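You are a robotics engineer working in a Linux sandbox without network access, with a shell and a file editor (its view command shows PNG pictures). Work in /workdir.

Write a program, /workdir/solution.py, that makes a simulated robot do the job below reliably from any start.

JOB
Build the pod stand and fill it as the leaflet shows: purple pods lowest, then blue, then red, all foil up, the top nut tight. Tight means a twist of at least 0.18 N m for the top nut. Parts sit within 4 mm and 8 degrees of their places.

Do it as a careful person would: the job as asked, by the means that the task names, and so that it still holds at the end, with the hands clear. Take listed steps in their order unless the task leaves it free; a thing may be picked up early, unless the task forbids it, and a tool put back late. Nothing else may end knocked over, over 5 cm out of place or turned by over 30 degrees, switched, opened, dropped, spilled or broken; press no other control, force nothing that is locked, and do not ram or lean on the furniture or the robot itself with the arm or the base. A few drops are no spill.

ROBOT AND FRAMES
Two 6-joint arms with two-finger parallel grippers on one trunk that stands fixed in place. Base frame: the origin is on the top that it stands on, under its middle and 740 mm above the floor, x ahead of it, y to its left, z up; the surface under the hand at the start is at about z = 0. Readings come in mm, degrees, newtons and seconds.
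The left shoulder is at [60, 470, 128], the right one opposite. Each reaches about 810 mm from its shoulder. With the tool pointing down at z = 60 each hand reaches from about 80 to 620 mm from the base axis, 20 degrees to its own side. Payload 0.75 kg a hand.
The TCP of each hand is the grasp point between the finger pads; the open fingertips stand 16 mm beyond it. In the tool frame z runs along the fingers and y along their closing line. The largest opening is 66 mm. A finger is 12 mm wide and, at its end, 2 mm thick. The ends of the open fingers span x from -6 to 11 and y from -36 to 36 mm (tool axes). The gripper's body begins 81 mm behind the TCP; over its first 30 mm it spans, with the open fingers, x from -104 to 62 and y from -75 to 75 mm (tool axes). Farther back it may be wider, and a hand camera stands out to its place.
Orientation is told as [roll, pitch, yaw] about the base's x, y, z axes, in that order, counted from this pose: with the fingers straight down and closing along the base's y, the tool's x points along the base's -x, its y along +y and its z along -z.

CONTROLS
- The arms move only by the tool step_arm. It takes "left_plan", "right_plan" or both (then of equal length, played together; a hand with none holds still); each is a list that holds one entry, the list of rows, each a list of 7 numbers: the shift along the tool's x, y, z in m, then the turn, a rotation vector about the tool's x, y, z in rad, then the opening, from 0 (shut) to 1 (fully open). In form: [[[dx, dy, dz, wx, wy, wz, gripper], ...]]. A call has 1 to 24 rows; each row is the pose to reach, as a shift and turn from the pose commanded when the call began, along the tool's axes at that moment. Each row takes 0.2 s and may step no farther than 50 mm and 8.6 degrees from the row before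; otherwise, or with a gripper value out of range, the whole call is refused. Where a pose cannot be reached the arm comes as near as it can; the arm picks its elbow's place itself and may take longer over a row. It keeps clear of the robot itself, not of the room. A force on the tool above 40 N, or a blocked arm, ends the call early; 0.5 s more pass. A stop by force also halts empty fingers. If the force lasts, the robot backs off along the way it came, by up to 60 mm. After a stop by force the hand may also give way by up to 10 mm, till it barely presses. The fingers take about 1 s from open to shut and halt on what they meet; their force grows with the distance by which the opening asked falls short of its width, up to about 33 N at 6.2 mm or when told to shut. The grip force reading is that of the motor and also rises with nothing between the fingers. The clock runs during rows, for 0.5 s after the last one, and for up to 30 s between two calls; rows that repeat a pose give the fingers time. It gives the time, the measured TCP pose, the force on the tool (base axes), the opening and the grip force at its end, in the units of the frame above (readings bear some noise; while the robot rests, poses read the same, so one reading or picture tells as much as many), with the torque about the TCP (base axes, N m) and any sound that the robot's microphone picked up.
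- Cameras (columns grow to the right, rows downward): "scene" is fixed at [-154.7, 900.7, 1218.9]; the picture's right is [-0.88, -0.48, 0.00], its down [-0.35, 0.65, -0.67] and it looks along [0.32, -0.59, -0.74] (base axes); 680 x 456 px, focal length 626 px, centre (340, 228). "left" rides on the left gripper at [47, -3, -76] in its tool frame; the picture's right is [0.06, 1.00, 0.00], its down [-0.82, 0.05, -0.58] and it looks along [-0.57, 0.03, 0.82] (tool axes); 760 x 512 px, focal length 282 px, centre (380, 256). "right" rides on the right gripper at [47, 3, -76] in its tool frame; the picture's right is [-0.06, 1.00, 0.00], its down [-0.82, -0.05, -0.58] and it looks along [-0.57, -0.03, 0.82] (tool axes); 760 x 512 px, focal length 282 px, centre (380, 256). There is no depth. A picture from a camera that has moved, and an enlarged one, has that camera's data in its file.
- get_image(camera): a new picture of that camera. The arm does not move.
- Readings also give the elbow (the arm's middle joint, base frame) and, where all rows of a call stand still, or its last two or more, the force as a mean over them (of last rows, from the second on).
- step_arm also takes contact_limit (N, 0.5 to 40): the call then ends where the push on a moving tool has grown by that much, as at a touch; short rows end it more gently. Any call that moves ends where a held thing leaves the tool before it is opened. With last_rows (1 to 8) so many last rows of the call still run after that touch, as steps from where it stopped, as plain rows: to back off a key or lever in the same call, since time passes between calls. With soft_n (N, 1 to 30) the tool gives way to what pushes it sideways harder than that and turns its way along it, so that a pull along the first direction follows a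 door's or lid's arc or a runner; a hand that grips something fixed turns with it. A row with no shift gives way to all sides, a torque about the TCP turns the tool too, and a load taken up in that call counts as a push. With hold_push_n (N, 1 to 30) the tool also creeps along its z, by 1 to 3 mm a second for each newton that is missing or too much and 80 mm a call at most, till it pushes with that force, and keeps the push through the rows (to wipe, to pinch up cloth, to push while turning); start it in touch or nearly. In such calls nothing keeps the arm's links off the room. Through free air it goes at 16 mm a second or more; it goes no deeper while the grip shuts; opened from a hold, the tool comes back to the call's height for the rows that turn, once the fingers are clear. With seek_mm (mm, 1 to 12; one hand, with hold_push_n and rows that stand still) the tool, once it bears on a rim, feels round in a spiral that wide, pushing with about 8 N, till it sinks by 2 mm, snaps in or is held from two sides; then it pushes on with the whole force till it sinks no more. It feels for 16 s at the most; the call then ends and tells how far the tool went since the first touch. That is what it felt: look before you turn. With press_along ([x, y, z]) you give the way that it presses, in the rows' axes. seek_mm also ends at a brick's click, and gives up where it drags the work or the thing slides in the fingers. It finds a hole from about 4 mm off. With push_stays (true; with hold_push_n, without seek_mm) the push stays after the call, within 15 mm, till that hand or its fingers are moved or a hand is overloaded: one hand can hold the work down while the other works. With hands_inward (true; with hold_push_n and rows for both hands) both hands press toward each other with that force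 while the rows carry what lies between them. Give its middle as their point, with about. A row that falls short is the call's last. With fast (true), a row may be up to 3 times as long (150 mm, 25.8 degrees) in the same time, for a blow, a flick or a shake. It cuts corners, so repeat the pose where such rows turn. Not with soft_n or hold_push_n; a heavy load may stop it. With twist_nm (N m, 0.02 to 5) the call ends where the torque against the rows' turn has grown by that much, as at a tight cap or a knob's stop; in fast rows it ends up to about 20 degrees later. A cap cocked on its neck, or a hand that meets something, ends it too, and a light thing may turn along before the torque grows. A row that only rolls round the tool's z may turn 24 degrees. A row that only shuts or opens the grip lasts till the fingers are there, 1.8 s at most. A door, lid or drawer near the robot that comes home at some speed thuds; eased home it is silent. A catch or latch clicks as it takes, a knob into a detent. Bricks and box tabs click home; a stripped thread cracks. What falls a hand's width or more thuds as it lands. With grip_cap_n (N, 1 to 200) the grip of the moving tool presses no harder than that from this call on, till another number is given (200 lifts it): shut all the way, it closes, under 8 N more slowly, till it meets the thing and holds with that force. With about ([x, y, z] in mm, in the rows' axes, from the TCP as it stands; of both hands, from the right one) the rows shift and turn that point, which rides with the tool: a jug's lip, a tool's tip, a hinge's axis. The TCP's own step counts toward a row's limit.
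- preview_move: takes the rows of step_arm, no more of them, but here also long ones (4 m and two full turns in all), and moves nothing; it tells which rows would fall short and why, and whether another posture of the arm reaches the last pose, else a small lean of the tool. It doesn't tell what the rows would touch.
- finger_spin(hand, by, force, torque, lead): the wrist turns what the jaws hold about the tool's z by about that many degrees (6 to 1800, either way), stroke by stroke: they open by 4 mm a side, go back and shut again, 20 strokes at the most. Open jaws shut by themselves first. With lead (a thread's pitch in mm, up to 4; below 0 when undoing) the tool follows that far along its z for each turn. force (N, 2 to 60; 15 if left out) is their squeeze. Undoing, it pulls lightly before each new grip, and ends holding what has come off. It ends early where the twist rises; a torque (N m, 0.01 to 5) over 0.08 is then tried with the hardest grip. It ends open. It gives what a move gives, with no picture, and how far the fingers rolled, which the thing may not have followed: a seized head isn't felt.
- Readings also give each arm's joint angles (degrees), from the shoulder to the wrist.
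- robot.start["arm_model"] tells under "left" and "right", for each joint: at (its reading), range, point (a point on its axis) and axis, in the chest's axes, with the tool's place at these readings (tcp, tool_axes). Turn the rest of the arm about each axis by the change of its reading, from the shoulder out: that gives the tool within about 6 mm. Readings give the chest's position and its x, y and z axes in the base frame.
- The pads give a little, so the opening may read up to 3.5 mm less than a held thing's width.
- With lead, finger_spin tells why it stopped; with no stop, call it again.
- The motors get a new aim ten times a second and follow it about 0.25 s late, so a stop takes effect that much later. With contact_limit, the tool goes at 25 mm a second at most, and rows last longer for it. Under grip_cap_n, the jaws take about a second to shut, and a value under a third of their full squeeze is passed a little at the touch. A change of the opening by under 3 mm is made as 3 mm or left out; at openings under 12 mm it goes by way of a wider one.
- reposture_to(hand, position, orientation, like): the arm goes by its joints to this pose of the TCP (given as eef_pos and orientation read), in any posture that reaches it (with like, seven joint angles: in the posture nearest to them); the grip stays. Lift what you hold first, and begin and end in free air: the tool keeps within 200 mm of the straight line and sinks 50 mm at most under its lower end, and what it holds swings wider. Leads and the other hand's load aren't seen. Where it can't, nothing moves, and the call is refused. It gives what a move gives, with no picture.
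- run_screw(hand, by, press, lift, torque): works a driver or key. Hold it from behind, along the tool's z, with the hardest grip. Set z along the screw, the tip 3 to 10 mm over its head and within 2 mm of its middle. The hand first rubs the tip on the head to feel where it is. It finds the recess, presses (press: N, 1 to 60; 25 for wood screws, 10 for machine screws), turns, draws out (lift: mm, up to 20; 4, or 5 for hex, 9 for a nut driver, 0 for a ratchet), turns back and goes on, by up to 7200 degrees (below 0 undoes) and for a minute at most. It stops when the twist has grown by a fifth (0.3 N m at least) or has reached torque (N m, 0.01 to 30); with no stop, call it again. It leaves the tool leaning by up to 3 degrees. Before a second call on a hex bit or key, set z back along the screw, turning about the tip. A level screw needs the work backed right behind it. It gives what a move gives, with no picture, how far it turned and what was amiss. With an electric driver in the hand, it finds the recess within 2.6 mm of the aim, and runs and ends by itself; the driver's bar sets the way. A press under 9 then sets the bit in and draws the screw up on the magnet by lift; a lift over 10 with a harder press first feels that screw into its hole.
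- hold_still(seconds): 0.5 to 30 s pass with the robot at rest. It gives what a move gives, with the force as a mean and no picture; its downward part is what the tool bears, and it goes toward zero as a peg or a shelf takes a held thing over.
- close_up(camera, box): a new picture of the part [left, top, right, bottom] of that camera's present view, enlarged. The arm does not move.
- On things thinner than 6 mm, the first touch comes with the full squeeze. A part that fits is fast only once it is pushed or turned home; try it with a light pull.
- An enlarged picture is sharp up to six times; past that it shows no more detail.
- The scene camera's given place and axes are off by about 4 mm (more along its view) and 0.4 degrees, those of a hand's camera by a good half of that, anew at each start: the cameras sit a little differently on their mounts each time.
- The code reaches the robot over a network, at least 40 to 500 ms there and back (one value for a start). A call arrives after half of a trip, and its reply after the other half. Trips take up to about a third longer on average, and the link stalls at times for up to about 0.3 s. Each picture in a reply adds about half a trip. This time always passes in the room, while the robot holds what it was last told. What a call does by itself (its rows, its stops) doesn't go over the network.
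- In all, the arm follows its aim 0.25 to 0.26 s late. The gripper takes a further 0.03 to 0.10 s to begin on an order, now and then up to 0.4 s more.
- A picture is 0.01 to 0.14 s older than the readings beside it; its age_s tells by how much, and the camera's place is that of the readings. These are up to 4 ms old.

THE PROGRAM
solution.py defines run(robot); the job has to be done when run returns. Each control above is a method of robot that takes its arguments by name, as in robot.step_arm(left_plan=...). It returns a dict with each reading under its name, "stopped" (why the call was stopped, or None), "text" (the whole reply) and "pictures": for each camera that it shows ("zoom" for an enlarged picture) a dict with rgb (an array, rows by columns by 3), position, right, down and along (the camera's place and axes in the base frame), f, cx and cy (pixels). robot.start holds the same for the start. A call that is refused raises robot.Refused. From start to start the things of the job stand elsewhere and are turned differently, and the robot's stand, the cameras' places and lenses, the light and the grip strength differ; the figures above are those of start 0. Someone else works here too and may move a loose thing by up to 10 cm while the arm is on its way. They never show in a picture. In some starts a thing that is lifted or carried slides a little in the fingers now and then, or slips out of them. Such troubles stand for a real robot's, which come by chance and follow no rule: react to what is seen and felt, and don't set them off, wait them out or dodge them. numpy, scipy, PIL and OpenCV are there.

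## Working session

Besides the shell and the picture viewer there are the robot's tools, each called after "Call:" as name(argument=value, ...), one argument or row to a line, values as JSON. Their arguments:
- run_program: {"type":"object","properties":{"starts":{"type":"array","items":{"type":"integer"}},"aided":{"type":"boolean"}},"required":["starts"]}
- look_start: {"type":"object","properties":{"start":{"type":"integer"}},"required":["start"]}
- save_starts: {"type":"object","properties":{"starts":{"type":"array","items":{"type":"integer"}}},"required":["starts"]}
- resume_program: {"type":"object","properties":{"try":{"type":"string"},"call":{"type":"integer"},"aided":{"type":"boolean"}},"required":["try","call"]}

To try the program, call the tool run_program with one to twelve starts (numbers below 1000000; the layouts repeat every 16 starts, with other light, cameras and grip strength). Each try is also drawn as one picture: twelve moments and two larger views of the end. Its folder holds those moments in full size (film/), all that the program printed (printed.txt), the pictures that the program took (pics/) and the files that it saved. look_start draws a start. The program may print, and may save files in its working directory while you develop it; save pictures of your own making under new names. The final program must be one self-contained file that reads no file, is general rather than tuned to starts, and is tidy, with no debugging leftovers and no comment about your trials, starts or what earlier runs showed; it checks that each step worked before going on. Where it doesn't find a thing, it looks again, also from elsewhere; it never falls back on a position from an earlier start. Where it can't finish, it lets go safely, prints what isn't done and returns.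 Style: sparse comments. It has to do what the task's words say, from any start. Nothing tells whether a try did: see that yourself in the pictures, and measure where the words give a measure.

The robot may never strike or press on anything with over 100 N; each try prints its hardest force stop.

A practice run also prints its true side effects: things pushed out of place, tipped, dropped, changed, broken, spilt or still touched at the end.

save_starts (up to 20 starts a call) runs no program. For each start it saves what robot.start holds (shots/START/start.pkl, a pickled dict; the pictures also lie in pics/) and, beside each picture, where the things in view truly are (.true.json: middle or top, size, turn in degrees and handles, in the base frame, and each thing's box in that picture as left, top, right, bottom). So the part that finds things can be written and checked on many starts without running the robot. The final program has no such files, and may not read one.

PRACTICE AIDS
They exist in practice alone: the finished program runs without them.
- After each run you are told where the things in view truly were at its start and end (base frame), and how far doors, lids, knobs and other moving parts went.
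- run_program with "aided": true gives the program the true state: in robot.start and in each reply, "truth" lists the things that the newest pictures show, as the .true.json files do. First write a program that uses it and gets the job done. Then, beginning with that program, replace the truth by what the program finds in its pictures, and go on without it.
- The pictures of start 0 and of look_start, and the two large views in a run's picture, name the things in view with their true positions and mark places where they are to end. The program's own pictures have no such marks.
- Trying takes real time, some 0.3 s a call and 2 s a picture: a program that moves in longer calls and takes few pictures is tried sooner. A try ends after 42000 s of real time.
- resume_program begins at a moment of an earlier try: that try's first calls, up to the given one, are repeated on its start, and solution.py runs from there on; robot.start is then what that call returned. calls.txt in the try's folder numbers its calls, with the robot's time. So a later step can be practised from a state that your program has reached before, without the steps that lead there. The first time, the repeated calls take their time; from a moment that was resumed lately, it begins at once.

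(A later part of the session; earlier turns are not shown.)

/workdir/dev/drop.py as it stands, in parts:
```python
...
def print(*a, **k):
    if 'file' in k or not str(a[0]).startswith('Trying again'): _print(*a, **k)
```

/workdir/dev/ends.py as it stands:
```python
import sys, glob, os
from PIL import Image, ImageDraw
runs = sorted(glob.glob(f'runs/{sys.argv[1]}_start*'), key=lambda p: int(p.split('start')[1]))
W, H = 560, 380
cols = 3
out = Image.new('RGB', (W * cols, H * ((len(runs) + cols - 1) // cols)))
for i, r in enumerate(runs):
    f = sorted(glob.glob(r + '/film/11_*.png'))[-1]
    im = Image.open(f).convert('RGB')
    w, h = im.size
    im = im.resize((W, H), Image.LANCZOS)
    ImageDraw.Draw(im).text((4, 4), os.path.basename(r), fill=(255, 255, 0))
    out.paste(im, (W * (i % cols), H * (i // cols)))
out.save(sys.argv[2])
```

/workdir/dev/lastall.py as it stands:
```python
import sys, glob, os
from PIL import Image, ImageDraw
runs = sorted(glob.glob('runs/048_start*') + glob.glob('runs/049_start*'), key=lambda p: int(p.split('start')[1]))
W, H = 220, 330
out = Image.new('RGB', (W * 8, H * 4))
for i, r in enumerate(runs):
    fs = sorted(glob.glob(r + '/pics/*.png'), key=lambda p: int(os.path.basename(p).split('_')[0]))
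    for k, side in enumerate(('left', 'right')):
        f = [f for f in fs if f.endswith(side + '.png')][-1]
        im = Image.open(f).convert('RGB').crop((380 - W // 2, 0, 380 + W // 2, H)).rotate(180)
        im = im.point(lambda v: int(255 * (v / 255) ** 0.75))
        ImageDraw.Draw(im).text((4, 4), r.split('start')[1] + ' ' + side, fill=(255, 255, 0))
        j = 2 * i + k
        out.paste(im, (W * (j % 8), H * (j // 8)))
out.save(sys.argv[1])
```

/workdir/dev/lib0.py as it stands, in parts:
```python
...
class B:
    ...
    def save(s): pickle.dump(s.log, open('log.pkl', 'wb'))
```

Call:
run_program(
  starts=[53,54,55,56,57,58,59,60],
)

```text
start 53: the program ran to its end; ended at 1415 s after 714 calls; force stops 0; side effects: none; picture: runs/056_start53/film.png
truly, at the start (base frame, mm): pod tier middle [246.0, 213.0, 7.0], turned -68.0 degrees; ristretto coffee pod middle [166.0, -127.0, 14.0], turned 3.0 degrees; ristretto coffee pod middle [272.0, -157.0, 14.0], turned -154.0 degrees; ristretto coffee pod middle [388.0, -280.0, 14.0], turned -96.0 degrees; ristretto coffee pod middle [325.0, -498.0, 14.0], turned 81.0 degrees; post middle [473.0, 10.0, 37.0], turned 164.0 degrees; pod tier middle [265.0, 443.0, 7.0], turned 14.0 degrees; lungo coffee pod middle [327.0, -362.0, 14.0], turned -69.0 degrees; lungo coffee pod middle [505.0, -302.0, 14.0], turned -18.0 degrees; lungo coffee pod middle [581.0, 85.0, 14.0], turned 98.0 degrees; lungo coffee pod middle [240.0, -389.0, 14.0], turned -69.0 degrees; post middle [183.0, 67.0, 37.0], turned -27.0 degrees; pod tier middle [562.0, 201.0, 7.0], turned -92.0 degrees; decaf coffee pod middle [478.0, 79.0, 14.0], turned -13.0 degrees; decaf coffee pod middle [131.0, -236.0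, 14.0], turned -42.0 degrees; decaf coffee pod middle [219.0, -271.0, 14.0], turned -5.0 degrees
truly, at the end (base frame, mm): pod tier middle [345.0, 20.0, 81.0], turned -1.0 degrees; ristretto coffee pod middle [346.0, -27.0, 34.0], turned 33.0 degrees; ristretto coffee pod middle [346.0, 68.0, 34.0], turned -107.0 degrees; ristretto coffee pod middle [298.0, 20.0, 34.0], turned -22.0 degrees; ristretto coffee pod middle [394.0, 20.0, 34.0], turned -172.0 degrees; post middle [345.0, 20.0, 67.0], turned -180.0 degrees; pod tier middle [345.0, 20.0, 139.0], turned 0.0 degrees; lungo coffee pod middle [344.0, -27.0, 92.0], turned 18.0 degrees; lungo coffee pod middle [347.0, 68.0, 92.0], turned 22.0 degrees; lungo coffee pod middle [298.0, 22.0, 92.0], turned 66.0 degrees; post middle [345.0, 20.0, 125.0], turned 3.0 degrees; pod tier middle [345.0, 20.0, 23.0], turned -90.0 degrees; decaf coffee pod middle [346.0, -29.0, 149.0], turned -14.0 degrees; decaf coffee pod middle [393.0, 21.0, 149.0], turned -117.0 degrees; decaf coffee pod middle [297.0, 20.0, 150.0], turned -38.0 degrees; decaf coffee pod middle [345.0, 68.0, 150.0], turned 165.0 degrees
The stand is built and filled, and its nut is tight.

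start 54: the program ran to its end; ended at 1351 s after 689 calls; force stops 0; side effects: none; picture: runs/056_start54/film.png
truly, at the start (base frame, mm): pod tier middle [362.0, 221.0, 7.0], turned -11.0 degrees; ristretto coffee pod middle [340.0, -343.0, 14.0], turned -1.0 degrees; ristretto coffee pod middle [220.0, -86.0, 14.0], turned 32.0 degrees; ristretto coffee pod middle [472.0, -281.0, 14.0], turned -149.0 degrees; ristretto coffee pod middle [352.0, -158.0, 14.0], turned -125.0 degrees; post middle [510.0, 24.0, 37.0], turned 100.0 degrees; pod tier middle [294.0, 412.0, 7.0], turned 87.0 degrees; lungo coffee pod middle [276.0, -177.0, 14.0], turned -139.0 degrees; lungo coffee pod middle [345.0, -487.0, 14.0], turned -170.0 degrees; lungo coffee pod middle [280.0, -334.0, 14.0], turned -175.0 degrees; lungo coffee pod middle [477.0, -378.0, 14.0], turned -159.0 degrees; post middle [525.0, -151.0, 37.0], turned 21.0 degrees; pod tier middle [562.0, 190.0, 7.0], turned 87.0 degrees; decaf coffee pod middle [456.0, -34.0, 14.0], turned -2.0 degrees; decaf coffee pod middle [94.0, -265.0, 14.0], turned 154.0 degrees; decaf coffee pod middle [400.0, -356.0, 14.0], turned 104.0 degrees
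truly, at the end (base frame, mm): pod tier middle [345.0, 20.0, 81.0], turned -2.0 degrees; ristretto coffee pod middle [298.0, 20.0, 34.0], turned 73.0 degrees; ristretto coffee pod middle [345.0, 67.0, 34.0], turned -13.0 degrees; ristretto coffee pod middle [345.0, -28.0, 34.0], turned -117.0 degrees; ristretto coffee pod middle [392.0, 19.0, 34.0], turned -140.0 degrees; post middle [345.0, 20.0, 67.0], turned 90.0 degrees; pod tier middle [345.0, 20.0, 139.0], turned 1.0 degrees; lungo coffee pod middle [347.0, 67.0, 92.0], turned -171.0 degrees; lungo coffee pod middle [298.0, 22.0, 92.0], turned -156.0 degrees; lungo coffee pod middle [344.0, -27.0, 92.0], turned -145.0 degrees; post middle [345.0, 20.0, 125.0], turned 92.0 degrees; pod tier middle [345.0, 20.0, 23.0], turned 90.0 degrees; decaf coffee pod middle [345.0, 67.0, 149.0], turned -14.0 degrees; decaf coffee pod middle [392.0, 21.0, 149.0], turned 38.0 degrees; decaf coffee pod middle [298.0, 20.0, 150.0], turned 104.0 degrees; decaf coffee pod middle [346.0, -28.0, 150.0], turned 55.0 degrees
The stand is built and filled, and its nut is tight.

start 55: the program ran to its end; ended at 1659 s after 797 calls; force stops 0; side effects: none; picture: runs/056_start55/film.png
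truly, at the start (base frame, mm): pod tier middle [182.0, 219.0, 7.0], turned 6.0 degrees; ristretto coffee pod middle [477.0, -289.0, 14.0], turned -6.0 degrees; ristretto coffee pod middle [228.0, -79.0, 14.0], turned 137.0 degrees; ristretto coffee pod middle [366.0, -356.0, 14.0], turned -80.0 degrees; ristretto coffee pod middle [71.0, -267.0, 14.0], turned 151.0 degrees; post middle [126.0, 34.0, 37.0], turned -93.0 degrees; pod tier middle [377.0, 459.0, 7.0], turned 16.0 degrees; lungo coffee pod middle [241.0, -394.0, 14.0], turned 96.0 degrees; lungo coffee pod middle [240.0, -476.0, 14.0], turned 132.0 degrees; lungo coffee pod middle [470.0, -19.0, 14.0], turned 79.0 degrees; lungo coffee pod middle [388.0, -143.0, 14.0], turned -120.0 degrees; post middle [571.0, 181.0, 37.0], turned 32.0 degrees; pod tier middle [425.0, 264.0, 7.0], turned -72.0 degrees; decaf coffee pod middle [513.0, -476.0, 14.0], turned -174.0 degrees; decaf coffee pod middle [358.0, -482.0, 14.0], turned -173.0 degrees; decaf coffee pod middle [279.0, -269.0, 14.0], turned 22.0 degrees
truly, at the end (base frame, mm): pod tier middle [345.0, 20.0, 81.0], turned 88.0 degrees; ristretto coffee pod middle [342.0, -28.0, 34.0], turned 21.0 degrees; ristretto coffee pod middle [347.0, 67.0, 34.0], turned 104.0 degrees; ristretto coffee pod middle [297.0, 22.0, 34.0], turned 29.0 degrees; post middle [345.0, 20.0, 125.0], turned 1.0 degrees; pod tier middle [345.0, 20.0, 139.0], turned -92.0 degrees; lungo coffee pod middle [343.0, -27.0, 92.0], turned 129.0 degrees; lungo coffee pod middle [298.0, 22.0, 92.0], turned 178.0 degrees; lungo coffee pod middle [347.0, 68.0, 92.0], turned 77.0 degrees; post middle [345.0, 20.0, 67.0], turned 0.0 degrees; pod tier middle [345.0, 20.0, 23.0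], turned -93.0 degrees; decaf coffee pod middle [344.0, -28.0, 150.0], turned -115.0 degrees; decaf coffee pod middle [298.0, 21.0, 149.0], turned 168.0 degrees; decaf coffee pod middle [393.0, 18.0, 150.0], turned -8.0 degrees; decaf coffee pod middle [347.0, 68.0, 150.0], turned 58.0 degrees; threaded post middle [345.0, 20.0, 183.0], turned -179.0 degrees
Trying again: the red pod has caught on the rim of its cup.
Trying again: the red pod cannot be seated as it is held.
Trying again: the red pod cannot be seated as it is held.
The stand is built and filled, and its nut is tight.

start 56: the program ran to its end; ended at 1498 s after 784 calls; force stops 0; side effects: none; picture: runs/056_start56/film.png
truly, at the start (base frame, mm): pod tier middle [223.0, 211.0, 7.0], turned 70.0 degrees; ristretto coffee pod middle [63.0, -220.0, 14.0], turned 70.0 degrees; ristretto coffee pod middle [429.0, -304.0, 14.0], turned 140.0 degrees; ristretto coffee pod middle [394.0, -108.0, 14.0], turned 126.0 degrees; ristretto coffee pod middle [310.0, -136.0, 14.0], turned -74.0 degrees; post middle [214.0, 57.0, 37.0], turned 136.0 degrees; pod tier middle [240.0, 411.0, 7.0], turned 14.0 degrees; lungo coffee pod middle [165.0, -190.0, 14.0], turned 33.0 degrees; lungo coffee pod middle [556.0, 57.0, 14.0], turned -170.0 degrees; lungo coffee pod middle [441.0, -208.0, 14.0], turned 115.0 degrees; lungo coffee pod middle [441.0, -460.0, 14.0], turned 109.0 degrees; post middle [585.0, -23.0, 37.0], turned 69.0 degrees; pod tier middle [510.0, 191.0, 7.0], turned 172.0 degrees; decaf coffee pod middle [465.0, 40.0, 14.0], turned 27.0 degrees; decaf coffee pod middle [185.0, -30.0, 14.0], turned 46.0 degrees; decaf coffee pod middle [521.0, -222.0, 14.0], turned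 65.0 degrees
truly, at the end (base frame, mm): pod tier middle [345.0, 20.0, 81.0], turned -1.0 degrees; ristretto coffee pod middle [297.0, 20.0, 34.0], turned 102.0 degrees; ristretto coffee pod middle [392.0, 20.0, 34.0], turned -144.0 degrees; ristretto coffee pod middle [344.0, 68.0, 34.0], turned 142.0 degrees; ristretto coffee pod middle [346.0, -27.0, 34.0], turned -26.0 degrees; post middle [345.0, 20.0, 67.0], turned -180.0 degrees; pod tier middle [345.0, 20.0, 139.0], turned 91.0 degrees; lungo coffee pod middle [393.0, 18.0, 92.0], turned -28.0 degrees; lungo coffee pod middle [298.0, 21.0, 92.0], turned 160.0 degrees; lungo coffee pod middle [343.0, -28.0, 92.0], turned 114.0 degrees; lungo coffee pod middle [347.0, 67.0, 92.0], turned 123.0 degrees; post middle [345.0, 20.0, 125.0], turned 93.0 degrees; pod tier middle [345.0, 20.0, 23.0], turned -179.0 degrees; decaf coffee pod middle [394.0, 20.0, 150.0], turned 74.0 degrees; decaf coffee pod middle [297.0, 18.0, 149.0], turned 65.0 degrees; decaf coffee pod middle [347.0, -29.0, 150.0], turned 99.0 degrees
The stand is built and filled, and its nut is tight.

start 57: the program ran to its end; ended at 1614 s after 748 calls; force stops 0; side effects: none; picture: runs/056_start57/film.png
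truly, at the start (base frame, mm): pod tier middle [284.0, 164.0, 7.0], turned -24.0 degrees; ristretto coffee pod middle [405.0, -138.0, 14.0], turned 87.0 degrees; ristretto coffee pod middle [492.0, -236.0, 14.0], turned 165.0 degrees; ristretto coffee pod middle [299.0, -521.0, 14.0], turned -134.0 degrees; ristretto coffee pod middle [303.0, -432.0, 14.0], turned 105.0 degrees; post middle [478.0, -80.0, 37.0], turned -112.0 degrees; pod tier middle [260.0, 392.0, 7.0], turned -55.0 degrees; lungo coffee pod middle [221.0, -471.0, 14.0], turned 157.0 degrees; lungo coffee pod middle [346.0, -204.0, 14.0], turned -49.0 degrees; lungo coffee pod middle [425.0, -241.0, 14.0], turned -10.0 degrees; lungo coffee pod middle [110.0, -136.0, 14.0], turned -160.0 degrees; post middle [563.0, -59.0, 37.0], turned 56.0 degrees; pod tier middle [539.0, 163.0, 7.0], turned -3.0 degrees; decaf coffee pod middle [152.0, -75.0, 14.0], turned 86.0 degrees; decaf coffee pod middle [414.0, -338.0, 14.0], turned -52.0 degrees; decaf coffee pod middle [460.0, -435.0, 14.0], turned 150.0 degrees
truly, at the end (base frame, mm): pod tier middle [345.0, -30.0, 81.0], turned -2.0 degrees; ristretto coffee pod middle [298.0, -29.0, 34.0], turned 102.0 degrees; ristretto coffee pod middle [347.0, 17.0, 34.0], turned -161.0 degrees; ristretto coffee pod middle [344.0, -77.0, 34.0], turned -15.0 degrees; ristretto coffee pod middle [393.0, -32.0, 34.0], turned -89.0 degrees; post middle [345.0, -30.0, 67.0], turned -90.0 degrees; pod tier middle [345.0, -30.0, 139.0], turned 179.0 degrees; lungo coffee pod middle [392.0, -32.0, 92.0], turned -39.0 degrees; lungo coffee pod middle [297.0, -27.0, 92.0], turned 9.0 degrees; lungo coffee pod middle [347.0, 18.0, 92.0], turned -11.0 degrees; lungo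 coffee pod middle [343.0, -78.0, 92.0], turned 122.0 degrees; post middle [345.0, -30.0, 125.0], turned 89.0 degrees; pod tier middle [345.0, -30.0, 23.0], turned -1.0 degrees; decaf coffee pod middle [344.0, -77.0, 150.0], turned 24.0 degrees; decaf coffee pod middle [392.0, -31.0, 150.0], turned -53.0 degrees; decaf coffee pod middle [297.0, -29.0, 149.0], turned 165.0 degrees
Trying again: the purple pod is no longer there.
The stand is built and filled, and its nut is tight.

start 58: the program ran to its end; ended at 1494 s after 724 calls; force stops 0; side effects: none; picture: runs/056_start58/film.png
truly, at the start (base frame, mm): pod tier middle [154.0, 128.0, 7.0], turned -85.0 degrees; ristretto coffee pod middle [138.0, -304.0, 14.0], turned 67.0 degrees; ristretto coffee pod middle [285.0, -120.0, 14.0], turned 22.0 degrees; ristretto coffee pod middle [238.0, -297.0, 14.0], turned 25.0 degrees; ristretto coffee pod middle [359.0, -263.0, 14.0], turned -20.0 degrees; post middle [599.0, 97.0, 37.0], turned 72.0 degrees; pod tier middle [238.0, 390.0, 7.0], turned 120.0 degrees; lungo coffee pod middle [486.0, -123.0, 14.0], turned -8.0 degrees; lungo coffee pod middle [350.0, -156.0, 14.0], turned 88.0 degrees; lungo coffee pod middle [217.0, -84.0, 14.0], turned -33.0 degrees; lungo coffee pod middle [286.0, -491.0, 14.0], turned 173.0 degrees; post middle [489.0, 49.0, 37.0], turned 102.0 degrees; pod tier middle [472.0, 244.0, 7.0], turned -36.0 degrees; decaf coffee pod middle [584.0, 21.0, 14.0], turned -113.0 degrees; decaf coffee pod middle [195.0, -190.0, 14.0], turned -12.0 degrees; decaf coffee pod middle [454.0, -282.0, 14.0], turned -44.0 degrees
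truly, at the end (base frame, mm): pod tier middle [345.0, 20.0, 81.0], turned 0.0 degrees; ristretto coffee pod middle [393.0, 20.0, 34.0], turned -53.0 degrees; ristretto coffee pod middle [346.0, -28.0, 34.0], turned 53.0 degrees; ristretto coffee pod middle [344.0, 69.0, 34.0], turned -5.0 degrees; ristretto coffee pod middle [297.0, 19.0, 34.0], turned -35.0 degrees; post middle [345.0, 20.0, 125.0], turned 93.0 degrees; pod tier middle [345.0, 20.0, 139.0], turned 92.0 degrees; lungo coffee pod middle [344.0, 68.0, 92.0], turned 23.0 degrees; lungo coffee pod middle [298.0, 20.0, 92.0], turned 134.0 degrees; lungo coffee pod middle [392.0, 20.0, 92.0], turned -19.0 degrees; lungo coffee pod middle [345.0, -27.0, 92.0], turned -83.0 degrees; post middle [345.0, 20.0, 67.0], turned 92.0 degrees; pod tier middle [345.0, 20.0, 23.0], turned -89.0 degrees; decaf coffee pod middle [344.0, 67.0, 150.0], turned -141.0 degrees; decaf coffee pod middle [392.0, 21.0, 150.0], turned -55.0 degrees; decaf coffee pod middle [346.0, -28.0, 150.0], turned 17.0 degrees
Trying again: the tier is no longer there.
The stand is built and filled, and its nut is tight.

start 59: the program ran to its end; ended at 1445 s after 769 calls; force stops 0; side effects: none; picture: runs/056_start59/film.png
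truly, at the start (base frame, mm): pod tier middle [265.0, 204.0, 7.0], turned 52.0 degrees; ristretto coffee pod middle [379.0, -335.0, 14.0], turned 14.0 degrees; ristretto coffee pod middle [408.0, -93.0, 14.0], turned 74.0 degrees; ristretto coffee pod middle [183.0, -263.0, 14.0], turned -143.0 degrees; ristretto coffee pod middle [526.0, -121.0, 14.0], turned 115.0 degrees; post middle [258.0, -91.0, 37.0], turned 71.0 degrees; pod tier middle [272.0, 462.0, 7.0], turned 122.0 degrees; lungo coffee pod middle [311.0, -215.0, 14.0], turned 105.0 degrees; lungo coffee pod middle [94.0, -96.0, 14.0], turned -22.0 degrees; lungo coffee pod middle [512.0, -415.0, 14.0], turned -172.0 degrees; lungo coffee pod middle [507.0, -196.0, 14.0], turned -76.0 degrees; post middle [451.0, -250.0, 37.0], turned 101.0 degrees; pod tier middle [520.0, 205.0, 7.0], turned -88.0 degrees; decaf coffee pod middle [340.0, -102.0, 14.0], turned -56.0 degrees; decaf coffee pod middle [513.0, -308.0, 14.0], turned 93.0 degrees; decaf coffee pod middle [319.0, -474.0, 14.0], turned 39.0 degrees
truly, at the end (base frame, mm): pod tier middle [345.0, 20.0, 81.0], turned -2.0 degrees; ristretto coffee pod middle [394.0, 18.0, 34.0], turned -2.0 degrees; ristretto coffee pod middle [344.0, -29.0, 34.0], turned 88.0 degrees; ristretto coffee pod middle [298.0, 21.0, 34.0], turned -176.0 degrees; ristretto coffee pod middle [347.0, 68.0, 34.0], turned 132.0 degrees; post middle [345.0, 20.0, 125.0], turned 92.0 degrees; pod tier middle [345.0, 20.0, 139.0], turned 90.0 degrees; lungo coffee pod middle [347.0, 68.0, 92.0], turned 74.0 degrees; lungo coffee pod middle [298.0, 22.0, 92.0], turned -99.0 degrees; lungo coffee pod middle [392.0, 18.0, 91.0], turned -144.0 degrees; lungo coffee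 pod middle [343.0, -27.0, 92.0], turned -48.0 degrees; post middle [345.0, 20.0, 67.0], turned -180.0 degrees; pod tier middle [345.0, 20.0, 23.0], turned -92.0 degrees; decaf coffee pod middle [344.0, 68.0, 149.0], turned -86.0 degrees; decaf coffee pod middle [344.0, -27.0, 150.0], turned 139.0 degrees; decaf coffee pod middle [296.0, 20.0, 150.0], turned 53.0 degrees
Trying again: the tier is no longer there.
The stand is built and filled, and its nut is tight.

start 60: the program ran to its end; ended at 1541 s after 721 calls; force stops 0; side effects: none; picture: runs/056_start60/film.png
truly, at the start (base frame, mm): pod tier middle [234.0, 207.0, 7.0], turned -9.0 degrees; ristretto coffee pod middle [490.0, -13.0, 14.0], turned -31.0 degrees; ristretto coffee pod middle [385.0, -447.0, 14.0], turned -97.0 degrees; ristretto coffee pod middle [509.0, -130.0, 14.0], turned 30.0 degrees; ristretto coffee pod middle [355.0, -252.0, 14.0], turned -174.0 degrees; post middle [489.0, -203.0, 37.0], turned 22.0 degrees; pod tier middle [244.0, 436.0, 7.0], turned -149.0 degrees; lungo coffee pod middle [150.0, -321.0, 14.0], turned -11.0 degrees; lungo coffee pod middle [399.0, -320.0, 14.0], turned 41.0 degrees; lungo coffee pod middle [344.0, -171.0, 14.0], turned -47.0 degrees; lungo coffee pod middle [516.0, -406.0, 14.0], turned 117.0 degrees; post middle [418.0, 180.0, 37.0], turned 8.0 degrees; pod tier middle [543.0, 211.0, 7.0], turned -66.0 degrees; decaf coffee pod middle [525.0, 56.0, 14.0], turned 131.0 degrees; decaf coffee pod middle [267.0, -357.0, 14.0], turned -159.0 degrees; decaf coffee pod middle [162.0, -246.0, 14.0], turned -15.0 degrees
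truly, at the end (base frame, mm): pod tier middle [345.0, 20.0, 81.0], turned -1.0 degrees; ristretto coffee pod middle [297.0, 19.0, 34.0], turned -17.0 degrees; ristretto coffee pod middle [393.0, 20.0, 34.0], turned 10.0 degrees; ristretto coffee pod middle [344.0, 68.0, 34.0], turned 60.0 degrees; ristretto coffee pod middle [346.0, -28.0, 34.0], turned 172.0 degrees; post middle [345.0, 20.0, 125.0], turned 93.0 degrees; pod tier middle [345.0, 20.0, 139.0], turned -177.0 degrees; lungo coffee pod middle [297.0, 21.0, 92.0], turned 106.0 degrees; lungo coffee pod middle [344.0, -28.0, 92.0], turned -3.0 degrees; lungo coffee pod middle [346.0, 67.0, 92.0], turned 179.0 degrees; post middle [345.0, 20.0, 67.0], turned 1.0 degrees; pod tier middle [345.0, 20.0, 23.0], turned -89.0 degrees; decaf coffee pod middle [348.0, -27.0, 149.0], turned 118.0 degrees; decaf coffee pod middle [393.0, 22.0, 150.0], turned -171.0 degrees; decaf coffee pod middle [343.0, 67.0, 150.0], turned -70.0 degrees; decaf coffee pod middle [298.0, 18.0, 150.0], turned 97.0 degrees
Trying again: the purple pod is no longer there.
Trying again: the blue pod is no longer there.
The stand is built and filled, and its nut is tight.
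```

Call:
run_program(
  starts=[61,62,63,64,65,66,67,68],
)

```text
start 61: the program ran to its end; ended at 1521 s after 708 calls; force stops 0; side effects: none; picture: runs/057_start61/film.png
truly, at the start (base frame, mm): pod tier middle [242.0, 228.0, 7.0], turned 148.0 degrees; ristretto coffee pod middle [503.0, -33.0, 14.0], turned 14.0 degrees; ristretto coffee pod middle [201.0, -28.0, 14.0], turned -98.0 degrees; ristretto coffee pod middle [307.0, -337.0, 14.0], turned -162.0 degrees; ristretto coffee pod middle [408.0, -253.0, 14.0], turned 57.0 degrees; post middle [379.0, 356.0, 37.0], turned -173.0 degrees; pod tier middle [245.0, 457.0, 7.0], turned -141.0 degrees; lungo coffee pod middle [190.0, -366.0, 14.0], turned 14.0 degrees; lungo coffee pod middle [402.0, -468.0, 14.0], turned -123.0 degrees; lungo coffee pod middle [304.0, -156.0, 14.0], turned -109.0 degrees; lungo coffee pod middle [402.0, -346.0, 14.0], turned 72.0 degrees; post middle [203.0, 55.0, 37.0], turned -110.0 degrees; pod tier middle [464.0, 204.0, 7.0], turned -8.0 degrees; decaf coffee pod middle [470.0, -467.0, 14.0], turned 69.0 degrees; decaf coffee pod middle [181.0, -261.0, 14.0], turned 115.0 degrees; decaf coffee pod middle [118.0, -99.0, 14.0], turned 4.0 degrees
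truly, at the end (base frame, mm): pod tier middle [345.0, 20.0, 81.0], turned 179.0 degrees; ristretto coffee pod middle [345.0, 68.0, 34.0], turned 29.0 degrees; ristretto coffee pod middle [346.0, -28.0, 34.0], turned -113.0 degrees; ristretto coffee pod middle [297.0, 18.0, 34.0], turned 118.0 degrees; post middle [345.0, 20.0, 125.0], turned -177.0 degrees; pod tier middle [345.0, 20.0, 139.0], turned -177.0 degrees; lungo coffee pod middle [298.0, 21.0, 92.0], turned -94.0 degrees; lungo coffee pod middle [346.0, 67.0, 92.0], turned -64.0 degrees; lungo coffee pod middle [344.0, -28.0, 92.0], turned 73.0 degrees; post middle [345.0, 20.0, 67.0], turned -90.0 degrees; pod tier middle [345.0, 20.0, 23.0], turned 1.0 degrees; decaf coffee pod middle [297.0, 16.0, 150.0], turned 102.0 degrees; decaf coffee pod middle [392.0, 22.0, 149.0], turned 57.0 degrees; decaf coffee pod middle [342.0, 67.0, 150.0], turned -55.0 degrees; decaf coffee pod middle [347.0, -28.0, 150.0], turned -118.0 degrees; threaded post middle [345.0, 20.0, 183.0], turned -177.0 degrees
The stand is built and filled, and its nut is tight.

start 62: the program ran to its end; ended at 1412 s after 685 calls; force stops 0; side effects: none; picture: runs/057_start62/film.png
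truly, at the start (base frame, mm): pod tier middle [126.0, 259.0, 7.0], turned 174.0 degrees; ristretto coffee pod middle [370.0, -121.0, 14.0], turned -121.0 degrees; ristretto coffee pod middle [520.0, -212.0, 14.0], turned 14.0 degrees; ristretto coffee pod middle [328.0, -364.0, 14.0], turned -166.0 degrees; ristretto coffee pod middle [143.0, -347.0, 14.0], turned -177.0 degrees; post middle [614.0, 303.0, 37.0], turned -12.0 degrees; pod tier middle [323.0, 379.0, 7.0], turned 23.0 degrees; lungo coffee pod middle [243.0, -335.0, 14.0], turned 107.0 degrees; lungo coffee pod middle [448.0, -109.0, 14.0], turned 176.0 degrees; lungo coffee pod middle [426.0, -480.0, 14.0], turned -84.0 degrees; lungo coffee pod middle [260.0, -231.0, 14.0], turned 2.0 degrees; post middle [417.0, 162.0, 37.0], turned -95.0 degrees; pod tier middle [545.0, 153.0, 7.0], turned 137.0 degrees; decaf coffee pod middle [219.0, -116.0, 14.0], turned 16.0 degrees; decaf coffee pod middle [454.0, -289.0, 14.0], turned 51.0 degrees; decaf coffee pod middle [233.0, 103.0, 14.0], turned 14.0 degrees
truly, at the end (base frame, mm): pod tier middle [345.0, 20.0, 139.0], turned -180.0 degrees; ristretto coffee pod middle [346.0, -28.0, 34.0], turned -108.0 degrees; ristretto coffee pod middle [346.0, 67.0, 34.0], turned 44.0 degrees; ristretto coffee pod middle [393.0, 19.0, 34.0], turned -167.0 degrees; ristretto coffee pod middle [296.0, 20.0, 34.0], turned 18.0 degrees; post middle [345.0, 20.0, 125.0], turned -90.0 degrees; pod tier middle [345.0, 20.0, 81.0], turned -3.0 degrees; lungo coffee pod middle [297.0, 22.0, 92.0], turned 90.0 degrees; lungo coffee pod middle [343.0, -28.0, 92.0], turned 18.0 degrees; lungo coffee pod middle [347.0, 67.0, 92.0], turned -34.0 degrees; post middle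 [345.0, 20.0, 67.0], turned -90.0 degrees; pod tier middle [345.0, 20.0, 23.0], turned 90.0 degrees; decaf coffee pod middle [345.0, 67.0, 149.0], turned -29.0 degrees; decaf coffee pod middle [297.0, 19.0, 150.0], turned 50.0 degrees; decaf coffee pod middle [393.0, 20.0, 149.0], turned -1.0 degrees; decaf coffee pod middle [345.0, -28.0, 150.0], turned -156.0 degrees
The stand is built and filled, and its nut is tight.

start 63: the program ran to its end; ended at 1597 s after 745 calls; force stops 0; side effects: none; picture: runs/057_start63/film.png
truly, at the start (base frame, mm): pod tier middle [302.0, 211.0, 7.0], turned -84.0 degrees; ristretto coffee pod middle [200.0, 30.0, 14.0], turned -14.0 degrees; ristretto coffee pod middle [321.0, -322.0, 14.0], turned 161.0 degrees; ristretto coffee pod middle [444.0, -420.0, 14.0], turned -151.0 degrees; ristretto coffee pod middle [425.0, -121.0, 14.0], turned -172.0 degrees; post middle [433.0, 128.0, 37.0], turned -169.0 degrees; pod tier middle [238.0, 414.0, 7.0], turned -111.0 degrees; lungo coffee pod middle [160.0, -59.0, 14.0], turned 73.0 degrees; lungo coffee pod middle [496.0, 28.0, 14.0], turned 20.0 degrees; lungo coffee pod middle [505.0, -75.0, 14.0], turned -34.0 degrees; lungo coffee pod middle [125.0, -228.0, 14.0], turned 150.0 degrees; post middle [558.0, 75.0, 37.0], turned 118.0 degrees; pod tier middle [534.0, 250.0, 7.0], turned 103.0 degrees; decaf coffee pod middle [567.0, 8.0, 14.0], turned 152.0 degrees; decaf coffee pod middle [378.0, -395.0, 14.0], turned 114.0 degrees; decaf coffee pod middle [64.0, -326.0, 14.0], turned 77.0 degrees
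truly, at the end (base frame, mm): pod tier middle [345.0, 20.0, 81.0], turned -93.0 degrees; ristretto coffee pod middle [345.0, -29.0, 34.0], turned 3.0 degrees; ristretto coffee pod middle [298.0, 20.0, 34.0], turned -62.0 degrees; ristretto coffee pod middle [346.0, 68.0, 34.0], turned -158.0 degrees; post middle [345.0, 20.0, 125.0], turned 179.0 degrees; pod tier middle [345.0, 20.0, 139.0], turned 0.0 degrees; lungo coffee pod middle [343.0, -27.0, 92.0], turned 86.0 degrees; lungo coffee pod middle [297.0, 22.0, 92.0], turned 27.0 degrees; lungo coffee pod middle [347.0, 67.0, 92.0], turned -23.0 degrees; post middle [345.0, 20.0, 67.0], turned 89.0 degrees; pod tier middle [345.0, 20.0, 23.0], turned 89.0 degrees; decaf coffee pod middle [345.0, -28.0, 150.0], turned 138.0 degrees; decaf coffee pod middle [393.0, 19.0, 149.0], turned -157.0 degrees; decaf coffee pod middle [346.0, 67.0, 149.0], turned -90.0 degrees; decaf coffee pod middle [298.0, 20.0, 150.0], turned -68.0 degrees; threaded post middle [345.0, 20.0, 183.0], turned 89.0 degrees
Trying again: the blue pod is no longer there.
Trying again: a pose is out of reach.
The stand is built and filled, and its nut is tight.

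start 64: the program ran to its end; ended at 1685 s after 854 calls; force stops 0; side effects: none; picture: runs/057_start64/film.png
truly, at the start (base frame, mm): pod tier middle [366.0, 185.0, 7.0], turned -3.0 degrees; ristretto coffee pod middle [265.0, -115.0, 14.0], turned 4.0 degrees; ristretto coffee pod middle [193.0, -80.0, 14.0], turned 123.0 degrees; ristretto coffee pod middle [480.0, -210.0, 14.0], turned -130.0 degrees; ristretto coffee pod middle [169.0, -348.0, 14.0], turned 158.0 degrees; post middle [387.0, -189.0, 37.0], turned 75.0 degrees; pod tier middle [302.0, 347.0, 7.0], turned -96.0 degrees; lungo coffee pod middle [331.0, -92.0, 14.0], turned 9.0 degrees; lungo coffee pod middle [418.0, -348.0, 14.0], turned -103.0 degrees; lungo coffee pod middle [206.0, -246.0, 14.0], turned 91.0 degrees; lungo coffee pod middle [229.0, -451.0, 14.0], turned -118.0 degrees; post middle [501.0, 61.0, 37.0], turned 17.0 degrees; pod tier middle [562.0, 245.0, 7.0], turned -73.0 degrees; decaf coffee pod middle [494.0, -293.0, 14.0], turned 30.0 degrees; decaf coffee pod middle [486.0, -404.0, 14.0], turned 140.0 degrees; decaf coffee pod middle [279.0, -177.0, 14.0], turned -3.0 degrees
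truly, at the end (base frame, mm): pod tier middle [345.0, 20.0, 81.0], turned 1.0 degrees; ristretto coffee pod middle [392.0, 22.0, 34.0], turned -39.0 degrees; ristretto coffee pod middle [344.0, 68.0, 34.0], turned 157.0 degrees; ristretto coffee pod middle [347.0, -27.0, 34.0], turned -115.0 degrees; ristretto coffee pod middle [297.0, 19.0, 34.0], turned 73.0 degrees; post middle [345.0, 20.0, 125.0], turned 95.0 degrees; pod tier middle [345.0, 20.0, 139.0], turned -177.0 degrees; lungo coffee pod middle [345.0, -27.0, 92.0], turned -18.0 degrees; lungo coffee pod middle [344.0, 67.0, 92.0], turned -100.0 degrees; lungo coffee pod middle [392.0, 20.0, 92.0], turned 43.0 degrees; lungo coffee pod middle [298.0, 20.0, 92.0], turned 169.0 degrees; post middle [345.0, 20.0, 67.0], turned 2.0 degrees; pod tier middle [345.0, 20.0, 23.0], turned -88.0 degrees; decaf coffee pod middle [342.0, 68.0, 149.0], turned 91.0 degrees; decaf coffee pod middle [297.0, 17.0, 150.0], turned 61.0 degrees; decaf coffee pod middle [393.0, 22.0, 150.0], turned 158.0 degrees
Trying again: stopped in row 7 (right hand): the held thing left the tool; the commanded pose is now the measured one.
Trying again: stopped in row 6 (right hand): the held thing left the tool; the commanded pose is now the measured one.
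Trying again: stopped in row 6 (right hand): the held thing left the tool; the commanded pose is now the measured one.
The stand is built and filled, and its nut is tight.

start 65: the program ran to its end; ended at 1519 s after 770 calls; force stops 0; side effects: none; picture: runs/057_start65/film.png
truly, at the start (base frame, mm): pod tier middle [206.0, 219.0, 7.0], turned -19.0 degrees; ristretto coffee pod middle [180.0, 81.0, 14.0], turned -99.0 degrees; ristretto coffee pod middle [96.0, -313.0, 14.0], turned 41.0 degrees; ristretto coffee pod middle [483.0, -165.0, 14.0], turned -79.0 degrees; ristretto coffee pod middle [463.0, -314.0, 14.0], turned -4.0 degrees; post middle [519.0, 42.0, 37.0], turned 119.0 degrees; pod tier middle [238.0, 450.0, 7.0], turned 95.0 degrees; lungo coffee pod middle [186.0, -228.0, 14.0], turned 175.0 degrees; lungo coffee pod middle [269.0, -282.0, 14.0], turned 5.0 degrees; lungo coffee pod middle [400.0, -124.0, 14.0], turned -156.0 degrees; lungo coffee pod middle [336.0, -262.0, 14.0], turned 74.0 degrees; post middle [335.0, 174.0, 37.0], turned 120.0 degrees; pod tier middle [555.0, 200.0, 7.0], turned 179.0 degrees; decaf coffee pod middle [405.0, -372.0, 14.0], turned -92.0 degrees; decaf coffee pod middle [487.0, -415.0, 14.0], turned 93.0 degrees; decaf coffee pod middle [211.0, -134.0, 14.0], turned -42.0 degrees
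truly, at the end (base frame, mm): pod tier middle [345.0, 20.0, 81.0], turned 0.0 degrees; ristretto coffee pod middle [392.0, 21.0, 34.0], turned -38.0 degrees; ristretto coffee pod middle [347.0, -28.0, 34.0], turned 164.0 degrees; ristretto coffee pod middle [344.0, 68.0, 34.0], turned -62.0 degrees; ristretto coffee pod middle [297.0, 19.0, 34.0], turned 14.0 degrees; post middle [345.0, 20.0, 67.0], turned 91.0 degrees; pod tier middle [345.0, 20.0, 139.0], turned -177.0 degrees; lungo coffee pod middle [392.0, 19.0, 92.0], turned -141.0 degrees; lungo coffee pod middle [344.0, -28.0, 92.0], turned -26.0 degrees; lungo coffee pod middle [346.0, 67.0, 92.0], turned -140.0 degrees; lungo coffee pod middle [298.0, 20.0, 92.0], turned 56.0 degrees; post middle [345.0, 20.0, 125.0], turned 94.0 degrees; pod tier middle [345.0, 20.0, 23.0], turned -179.0 degrees; decaf coffee pod middle [343.0, 67.0, 149.0], turned 1.0 degrees; decaf coffee pod middle [348.0, -27.0, 150.0], turned 124.0 degrees; decaf coffee pod middle [392.0, 22.0, 149.0], turned -8.0 degrees
The stand is built and filled, and its nut is tight.

start 66: the program ran to its end; ended at 1597 s after 730 calls; force stops 0; side effects: none; picture: runs/057_start66/film.png
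truly, at the start (base frame, mm): pod tier middle [146.0, 218.0, 7.0], turned 111.0 degrees; ristretto coffee pod middle [92.0, -331.0, 14.0], turned 45.0 degrees; ristretto coffee pod middle [495.0, -125.0, 14.0], turned 56.0 degrees; ristretto coffee pod middle [509.0, -364.0, 14.0], turned 31.0 degrees; ristretto coffee pod middle [298.0, -328.0, 14.0], turned -21.0 degrees; post middle [276.0, 91.0, 37.0], turned 174.0 degrees; pod tier middle [258.0, 414.0, 7.0], turned -163.0 degrees; lungo coffee pod middle [433.0, -363.0, 14.0], turned -66.0 degrees; lungo coffee pod middle [231.0, -183.0, 14.0], turned 60.0 degrees; lungo coffee pod middle [337.0, -206.0, 14.0], turned -148.0 degrees; lungo coffee pod middle [486.0, -438.0, 14.0], turned 81.0 degrees; post middle [377.0, 165.0, 37.0], turned -133.0 degrees; pod tier middle [619.0, 53.0, 7.0], turned 83.0 degrees; decaf coffee pod middle [329.0, -478.0, 14.0], turned 112.0 degrees; decaf coffee pod middle [389.0, -445.0, 14.0], turned 87.0 degrees; decaf coffee pod middle [480.0, -196.0, 14.0], turned -84.0 degrees
truly, at the end (base frame, mm): pod tier middle [345.0, -30.0, 23.0], turned 90.0 degrees; ristretto coffee pod middle [345.0, -78.0, 34.0], turned 122.0 degrees; ristretto coffee pod middle [297.0, -31.0, 34.0], turned 86.0 degrees; ristretto coffee pod middle [345.0, 18.0, 34.0], turned 77.0 degrees; ristretto coffee pod middle [394.0, -30.0, 34.0], turned 39.0 degrees; post middle [345.0, -30.0, 125.0], turned -179.0 degrees; pod tier middle [345.0, -30.0, 81.0], turned 178.0 degrees; lungo coffee pod middle [348.0, 17.0, 92.0], turned 8.0 degrees; lungo coffee pod middle [393.0, -31.0, 92.0], turned 88.0 degrees; lungo coffee pod middle [344.0, -78.0, 92.0], turned -90.0 degrees; lungo coffee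 pod middle [298.0, -28.0, 92.0], turned 170.0 degrees; post middle [345.0, -30.0, 67.0], turned 179.0 degrees; pod tier middle [345.0, -30.0, 139.0], turned 91.0 degrees; decaf coffee pod middle [346.0, -78.0, 150.0], turned -157.0 degrees; decaf coffee pod middle [392.0, -30.0, 150.0], turned 179.0 degrees; decaf coffee pod middle [298.0, -31.0, 150.0], turned -52.0 degrees
The stand is built and filled, and its nut is tight.

start 67: the program ran to its end; ended at 1775 s after 702 calls; force stops 0; side effects: none; picture: runs/057_start67/film.png
truly, at the start (base frame, mm): pod tier middle [130.0, 160.0, 7.0], turned 72.0 degrees; ristretto coffee pod middle [283.0, -308.0, 14.0], turned 101.0 degrees; ristretto coffee pod middle [160.0, -7.0, 14.0], turned 14.0 degrees; ristretto coffee pod middle [474.0, 67.0, 14.0], turned -130.0 degrees; ristretto coffee pod middle [201.0, -455.0, 14.0], turned -134.0 degrees; post middle [415.0, -259.0, 37.0], turned 103.0 degrees; pod tier middle [296.0, 369.0, 7.0], turned -119.0 degrees; lungo coffee pod middle [282.0, -421.0, 14.0], turned 70.0 degrees; lungo coffee pod middle [291.0, -184.0, 14.0], turned -158.0 degrees; lungo coffee pod middle [459.0, -83.0, 14.0], turned 0.0 degrees; lungo coffee pod middle [427.0, -382.0, 14.0], turned 67.0 degrees; post middle [520.0, -181.0, 37.0], turned -111.0 degrees; pod tier middle [496.0, 236.0, 7.0], turned -95.0 degrees; decaf coffee pod middle [109.0, -113.0, 14.0], turned -73.0 degrees; decaf coffee pod middle [111.0, -233.0, 14.0], turned -71.0 degrees; decaf coffee pod middle [176.0, -127.0, 14.0], turned -7.0 degrees
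truly, at the end (base frame, mm): pod tier middle [345.0, 20.0, 81.0], turned 179.0 degrees; ristretto coffee pod middle [345.0, -28.0, 34.0], turned 71.0 degrees; ristretto coffee pod middle [298.0, 19.0, 34.0], turned 0.0 degrees; ristretto coffee pod middle [345.0, 68.0, 34.0], turned -145.0 degrees; ristretto coffee pod middle [393.0, 21.0, 34.0], turned 107.0 degrees; post middle [345.0, 20.0, 125.0], turned -177.0 degrees; pod tier middle [345.0, 20.0, 139.0], turned -88.0 degrees; lungo coffee pod middle [297.0, 21.0, 92.0], turned 68.0 degrees; lungo coffee pod middle [346.0, 67.0, 92.0], turned 170.0 degrees; lungo coffee pod middle [343.0, -28.0, 92.0], turned 14.0 degrees; lungo coffee pod middle [392.0, 18.0, 92.0], turned 65.0 degrees; post middle [345.0, 20.0, 67.0], turned -90.0 degrees; pod tier middle [345.0, 20.0, 23.0], turned -89.0 degrees; decaf coffee pod middle [298.0, 17.0, 150.0], turned -133.0 degrees; decaf coffee pod middle [343.0, 67.0, 149.0], turned -162.0 degrees; decaf coffee pod middle [347.0, -27.0, 150.0], turned -66.0 degrees
Trying again: the tier is no longer there.
The stand is built and filled, and its nut is tight.

start 68: the program ran to its end; ended at 1416 s after 723 calls; force stops 0; side effects: none; picture: runs/057_start68/film.png
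truly, at the start (base frame, mm): pod tier middle [175.0, 202.0, 7.0], turned -167.0 degrees; ristretto coffee pod middle [473.0, -475.0, 14.0], turned -139.0 degrees; ristretto coffee pod middle [176.0, -125.0, 14.0], turned 153.0 degrees; ristretto coffee pod middle [396.0, -478.0, 14.0], turned -154.0 degrees; ristretto coffee pod middle [352.0, -148.0, 14.0], turned -177.0 degrees; post middle [420.0, -87.0, 37.0], turned 160.0 degrees; pod tier middle [248.0, 484.0, 7.0], turned 79.0 degrees; lungo coffee pod middle [460.0, -171.0, 14.0], turned 177.0 degrees; lungo coffee pod middle [410.0, -245.0, 14.0], turned 135.0 degrees; lungo coffee pod middle [223.0, 22.0, 14.0], turned -115.0 degrees; lungo coffee pod middle [259.0, -250.0, 14.0], turned 173.0 degrees; post middle [506.0, 61.0, 37.0], turned 3.0 degrees; pod tier middle [457.0, 205.0, 7.0], turned -74.0 degrees; decaf coffee pod middle [290.0, -453.0, 14.0], turned 78.0 degrees; decaf coffee pod middle [488.0, -359.0, 14.0], turned -3.0 degrees; decaf coffee pod middle [282.0, -111.0, 14.0], turned 158.0 degrees
truly, at the end (base frame, mm): pod tier middle [345.0, 19.0, 81.0], turned 179.0 degrees; ristretto coffee pod middle [393.0, 20.0, 34.0], turned -48.0 degrees; ristretto coffee pod middle [344.0, 67.0, 34.0], turned -175.0 degrees; ristretto coffee pod middle [298.0, 19.0, 34.0], turned -139.0 degrees; ristretto coffee pod middle [347.0, -28.0, 34.0], turned 170.0 degrees; post middle [345.0, 20.0, 125.0], turned -177.0 degrees; pod tier middle [345.0, 20.0, 139.0], turned 3.0 degrees; lungo coffee pod middle [345.0, -28.0, 92.0], turned -171.0 degrees; lungo coffee pod middle [346.0, 67.0, 92.0], turned -165.0 degrees; lungo coffee pod middle [298.0, 20.0, 92.0], turned -114.0 degrees; lungo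 coffee pod middle [393.0, 19.0, 92.0], turned -127.0 degrees; post middle [345.0, 20.0, 67.0], turned 0.0 degrees; pod tier middle [345.0, 20.0, 23.0], turned -89.0 degrees; decaf coffee pod middle [392.0, 23.0, 150.0], turned 173.0 degrees; decaf coffee pod middle [347.0, -27.0, 150.0], turned 74.0 degrees; decaf coffee pod middle [298.0, 17.0, 150.0], turned -169.0 degrees
The stand is built and filled, and its nut is tight.
```

```bash
cd /workdir && md5sum solution.py bak/final_b.py && sed -i "s/048_start/056_start/; s/049_start/057_start/" dev/lastall.py && rm -f /tmp/lall2.png /tmp/e56.png /tmp/e57.png && python3 dev/lastall.py /tmp/lall2.png && python3 dev/ends.py 056 /tmp/e56.png && python3 dev/ends.py 057 /tmp/e57.png
```

```text
31392d243db8350364c01d6b2657257f  solution.py
31392d243db8350364c01d6b2657257f  bak/final_b.py
```

View /tmp/lall2.png

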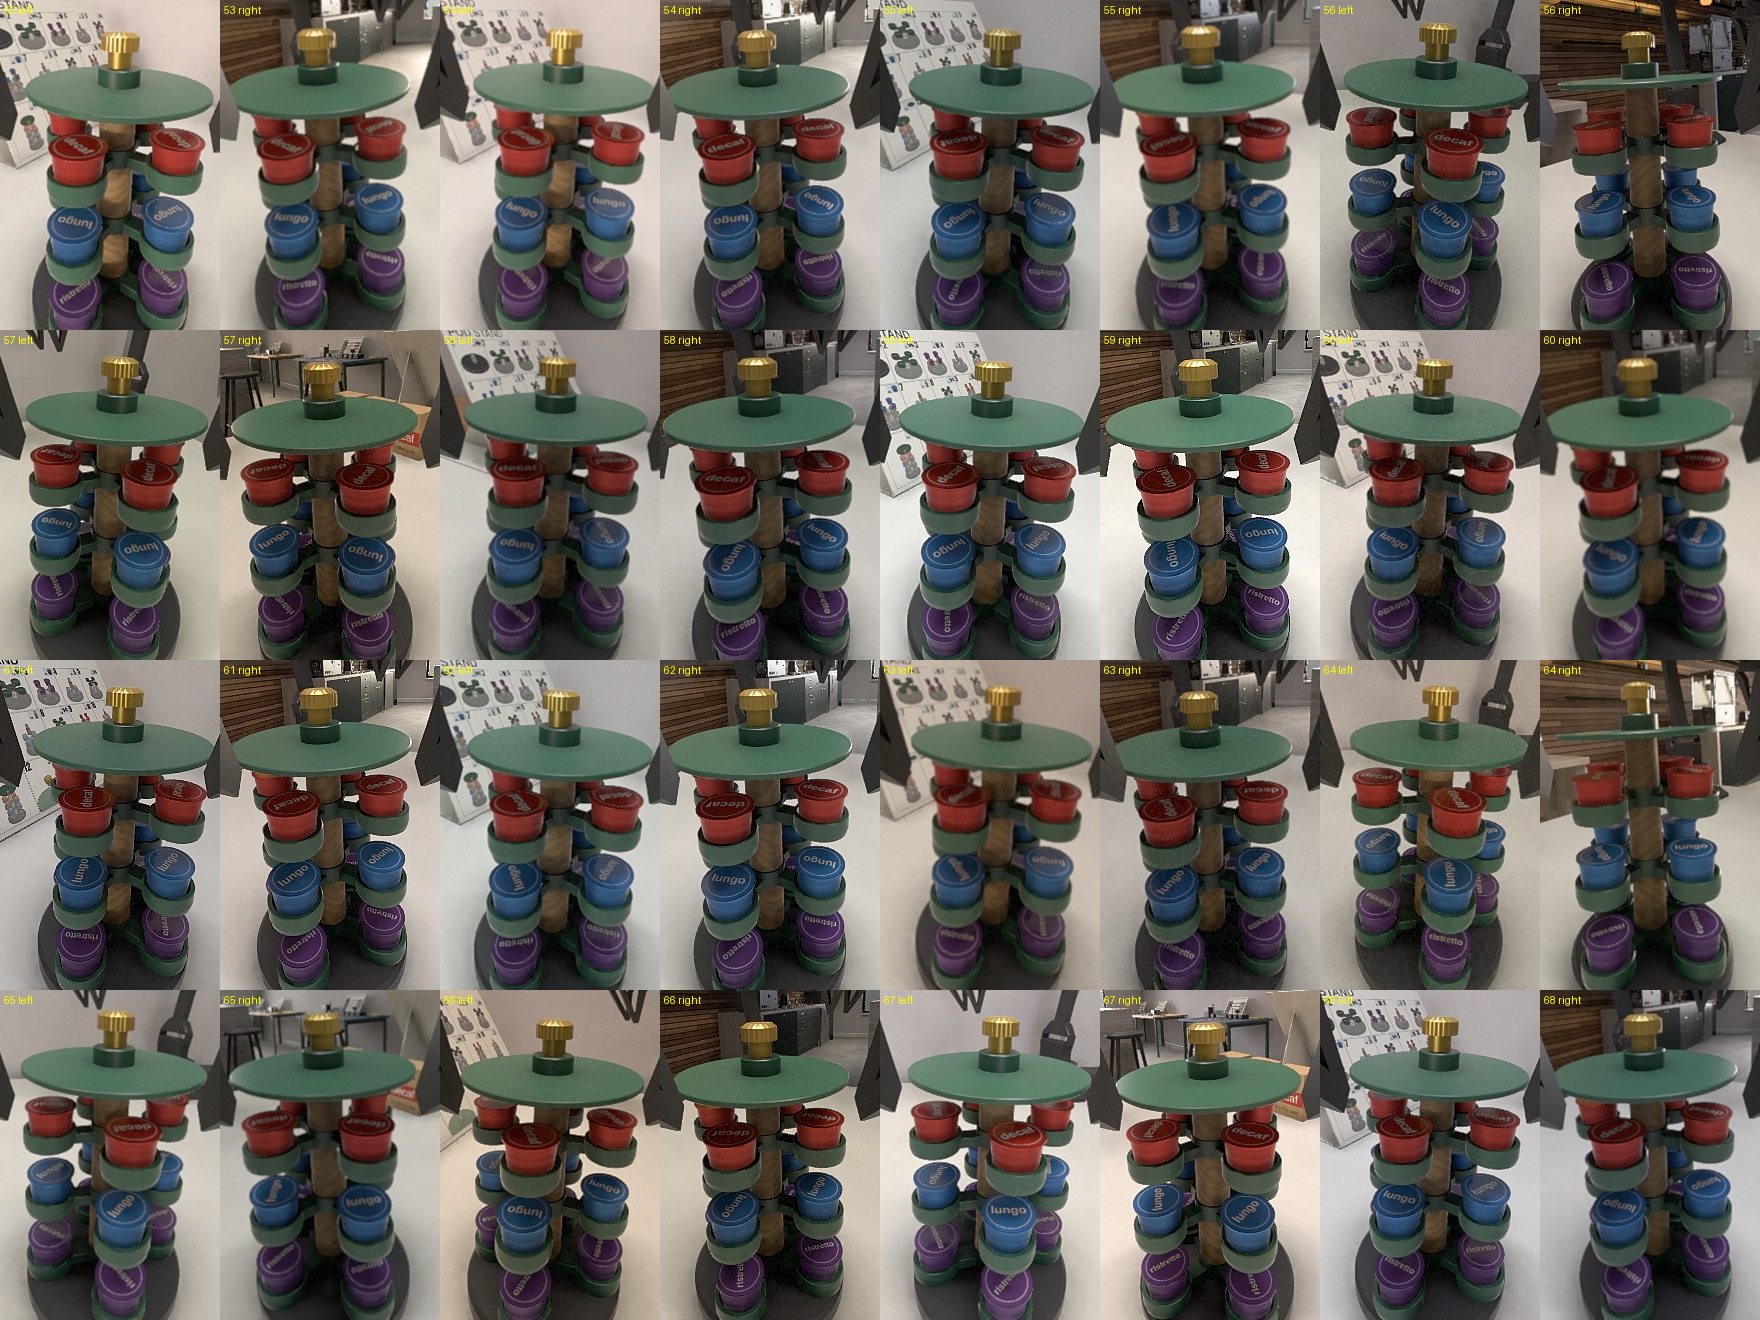

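```bash
cd /workdir && python3 - <<'EOF'
from PIL import Image
a, b = Image.open('/tmp/e56.png'), Image.open('/tmp/e57.png')
W, H = 560, 380
tiles = [im.crop((W * (i % 3), H * (i // 3), W * (i % 3 + 1), H * (i // 3 + 1))).resize((448, 304)) for im in (a, b) for i in range(8)]
out = Image.new('RGB', (448 * 4, 304 * 4))
for i, t in enumerate(tiles): out.paste(t, (448 * (i % 4), 304 * (i // 4)))
out.save('/tmp/eall.png')
import glob, os
from PIL import ImageDraw
fs = sorted(glob.glob('runs/057_start64/pics/*right.png'), key=lambda p: int(os.path.basename(p).split('_')[0]))
print(len(fs))
fs = fs[4:124]
w, h = 152, 102
out = Image.new('RGB', (w * 12, h * 10))
for i, f in enumerate(fs):
    im = Image.open(f).convert('RGB').crop((130, 0, 630, 336)).resize((w, h), Image.LANCZOS)
    ImageDraw.Draw(im).text((2, 2), os.path.basename(f).split('_')[0], fill=(255, 255, 0))
    out.paste(im, (w * (i % 12), h * (i // 12)))
out.save('/tmp/s64.png')
EOF
```

```text
104
```

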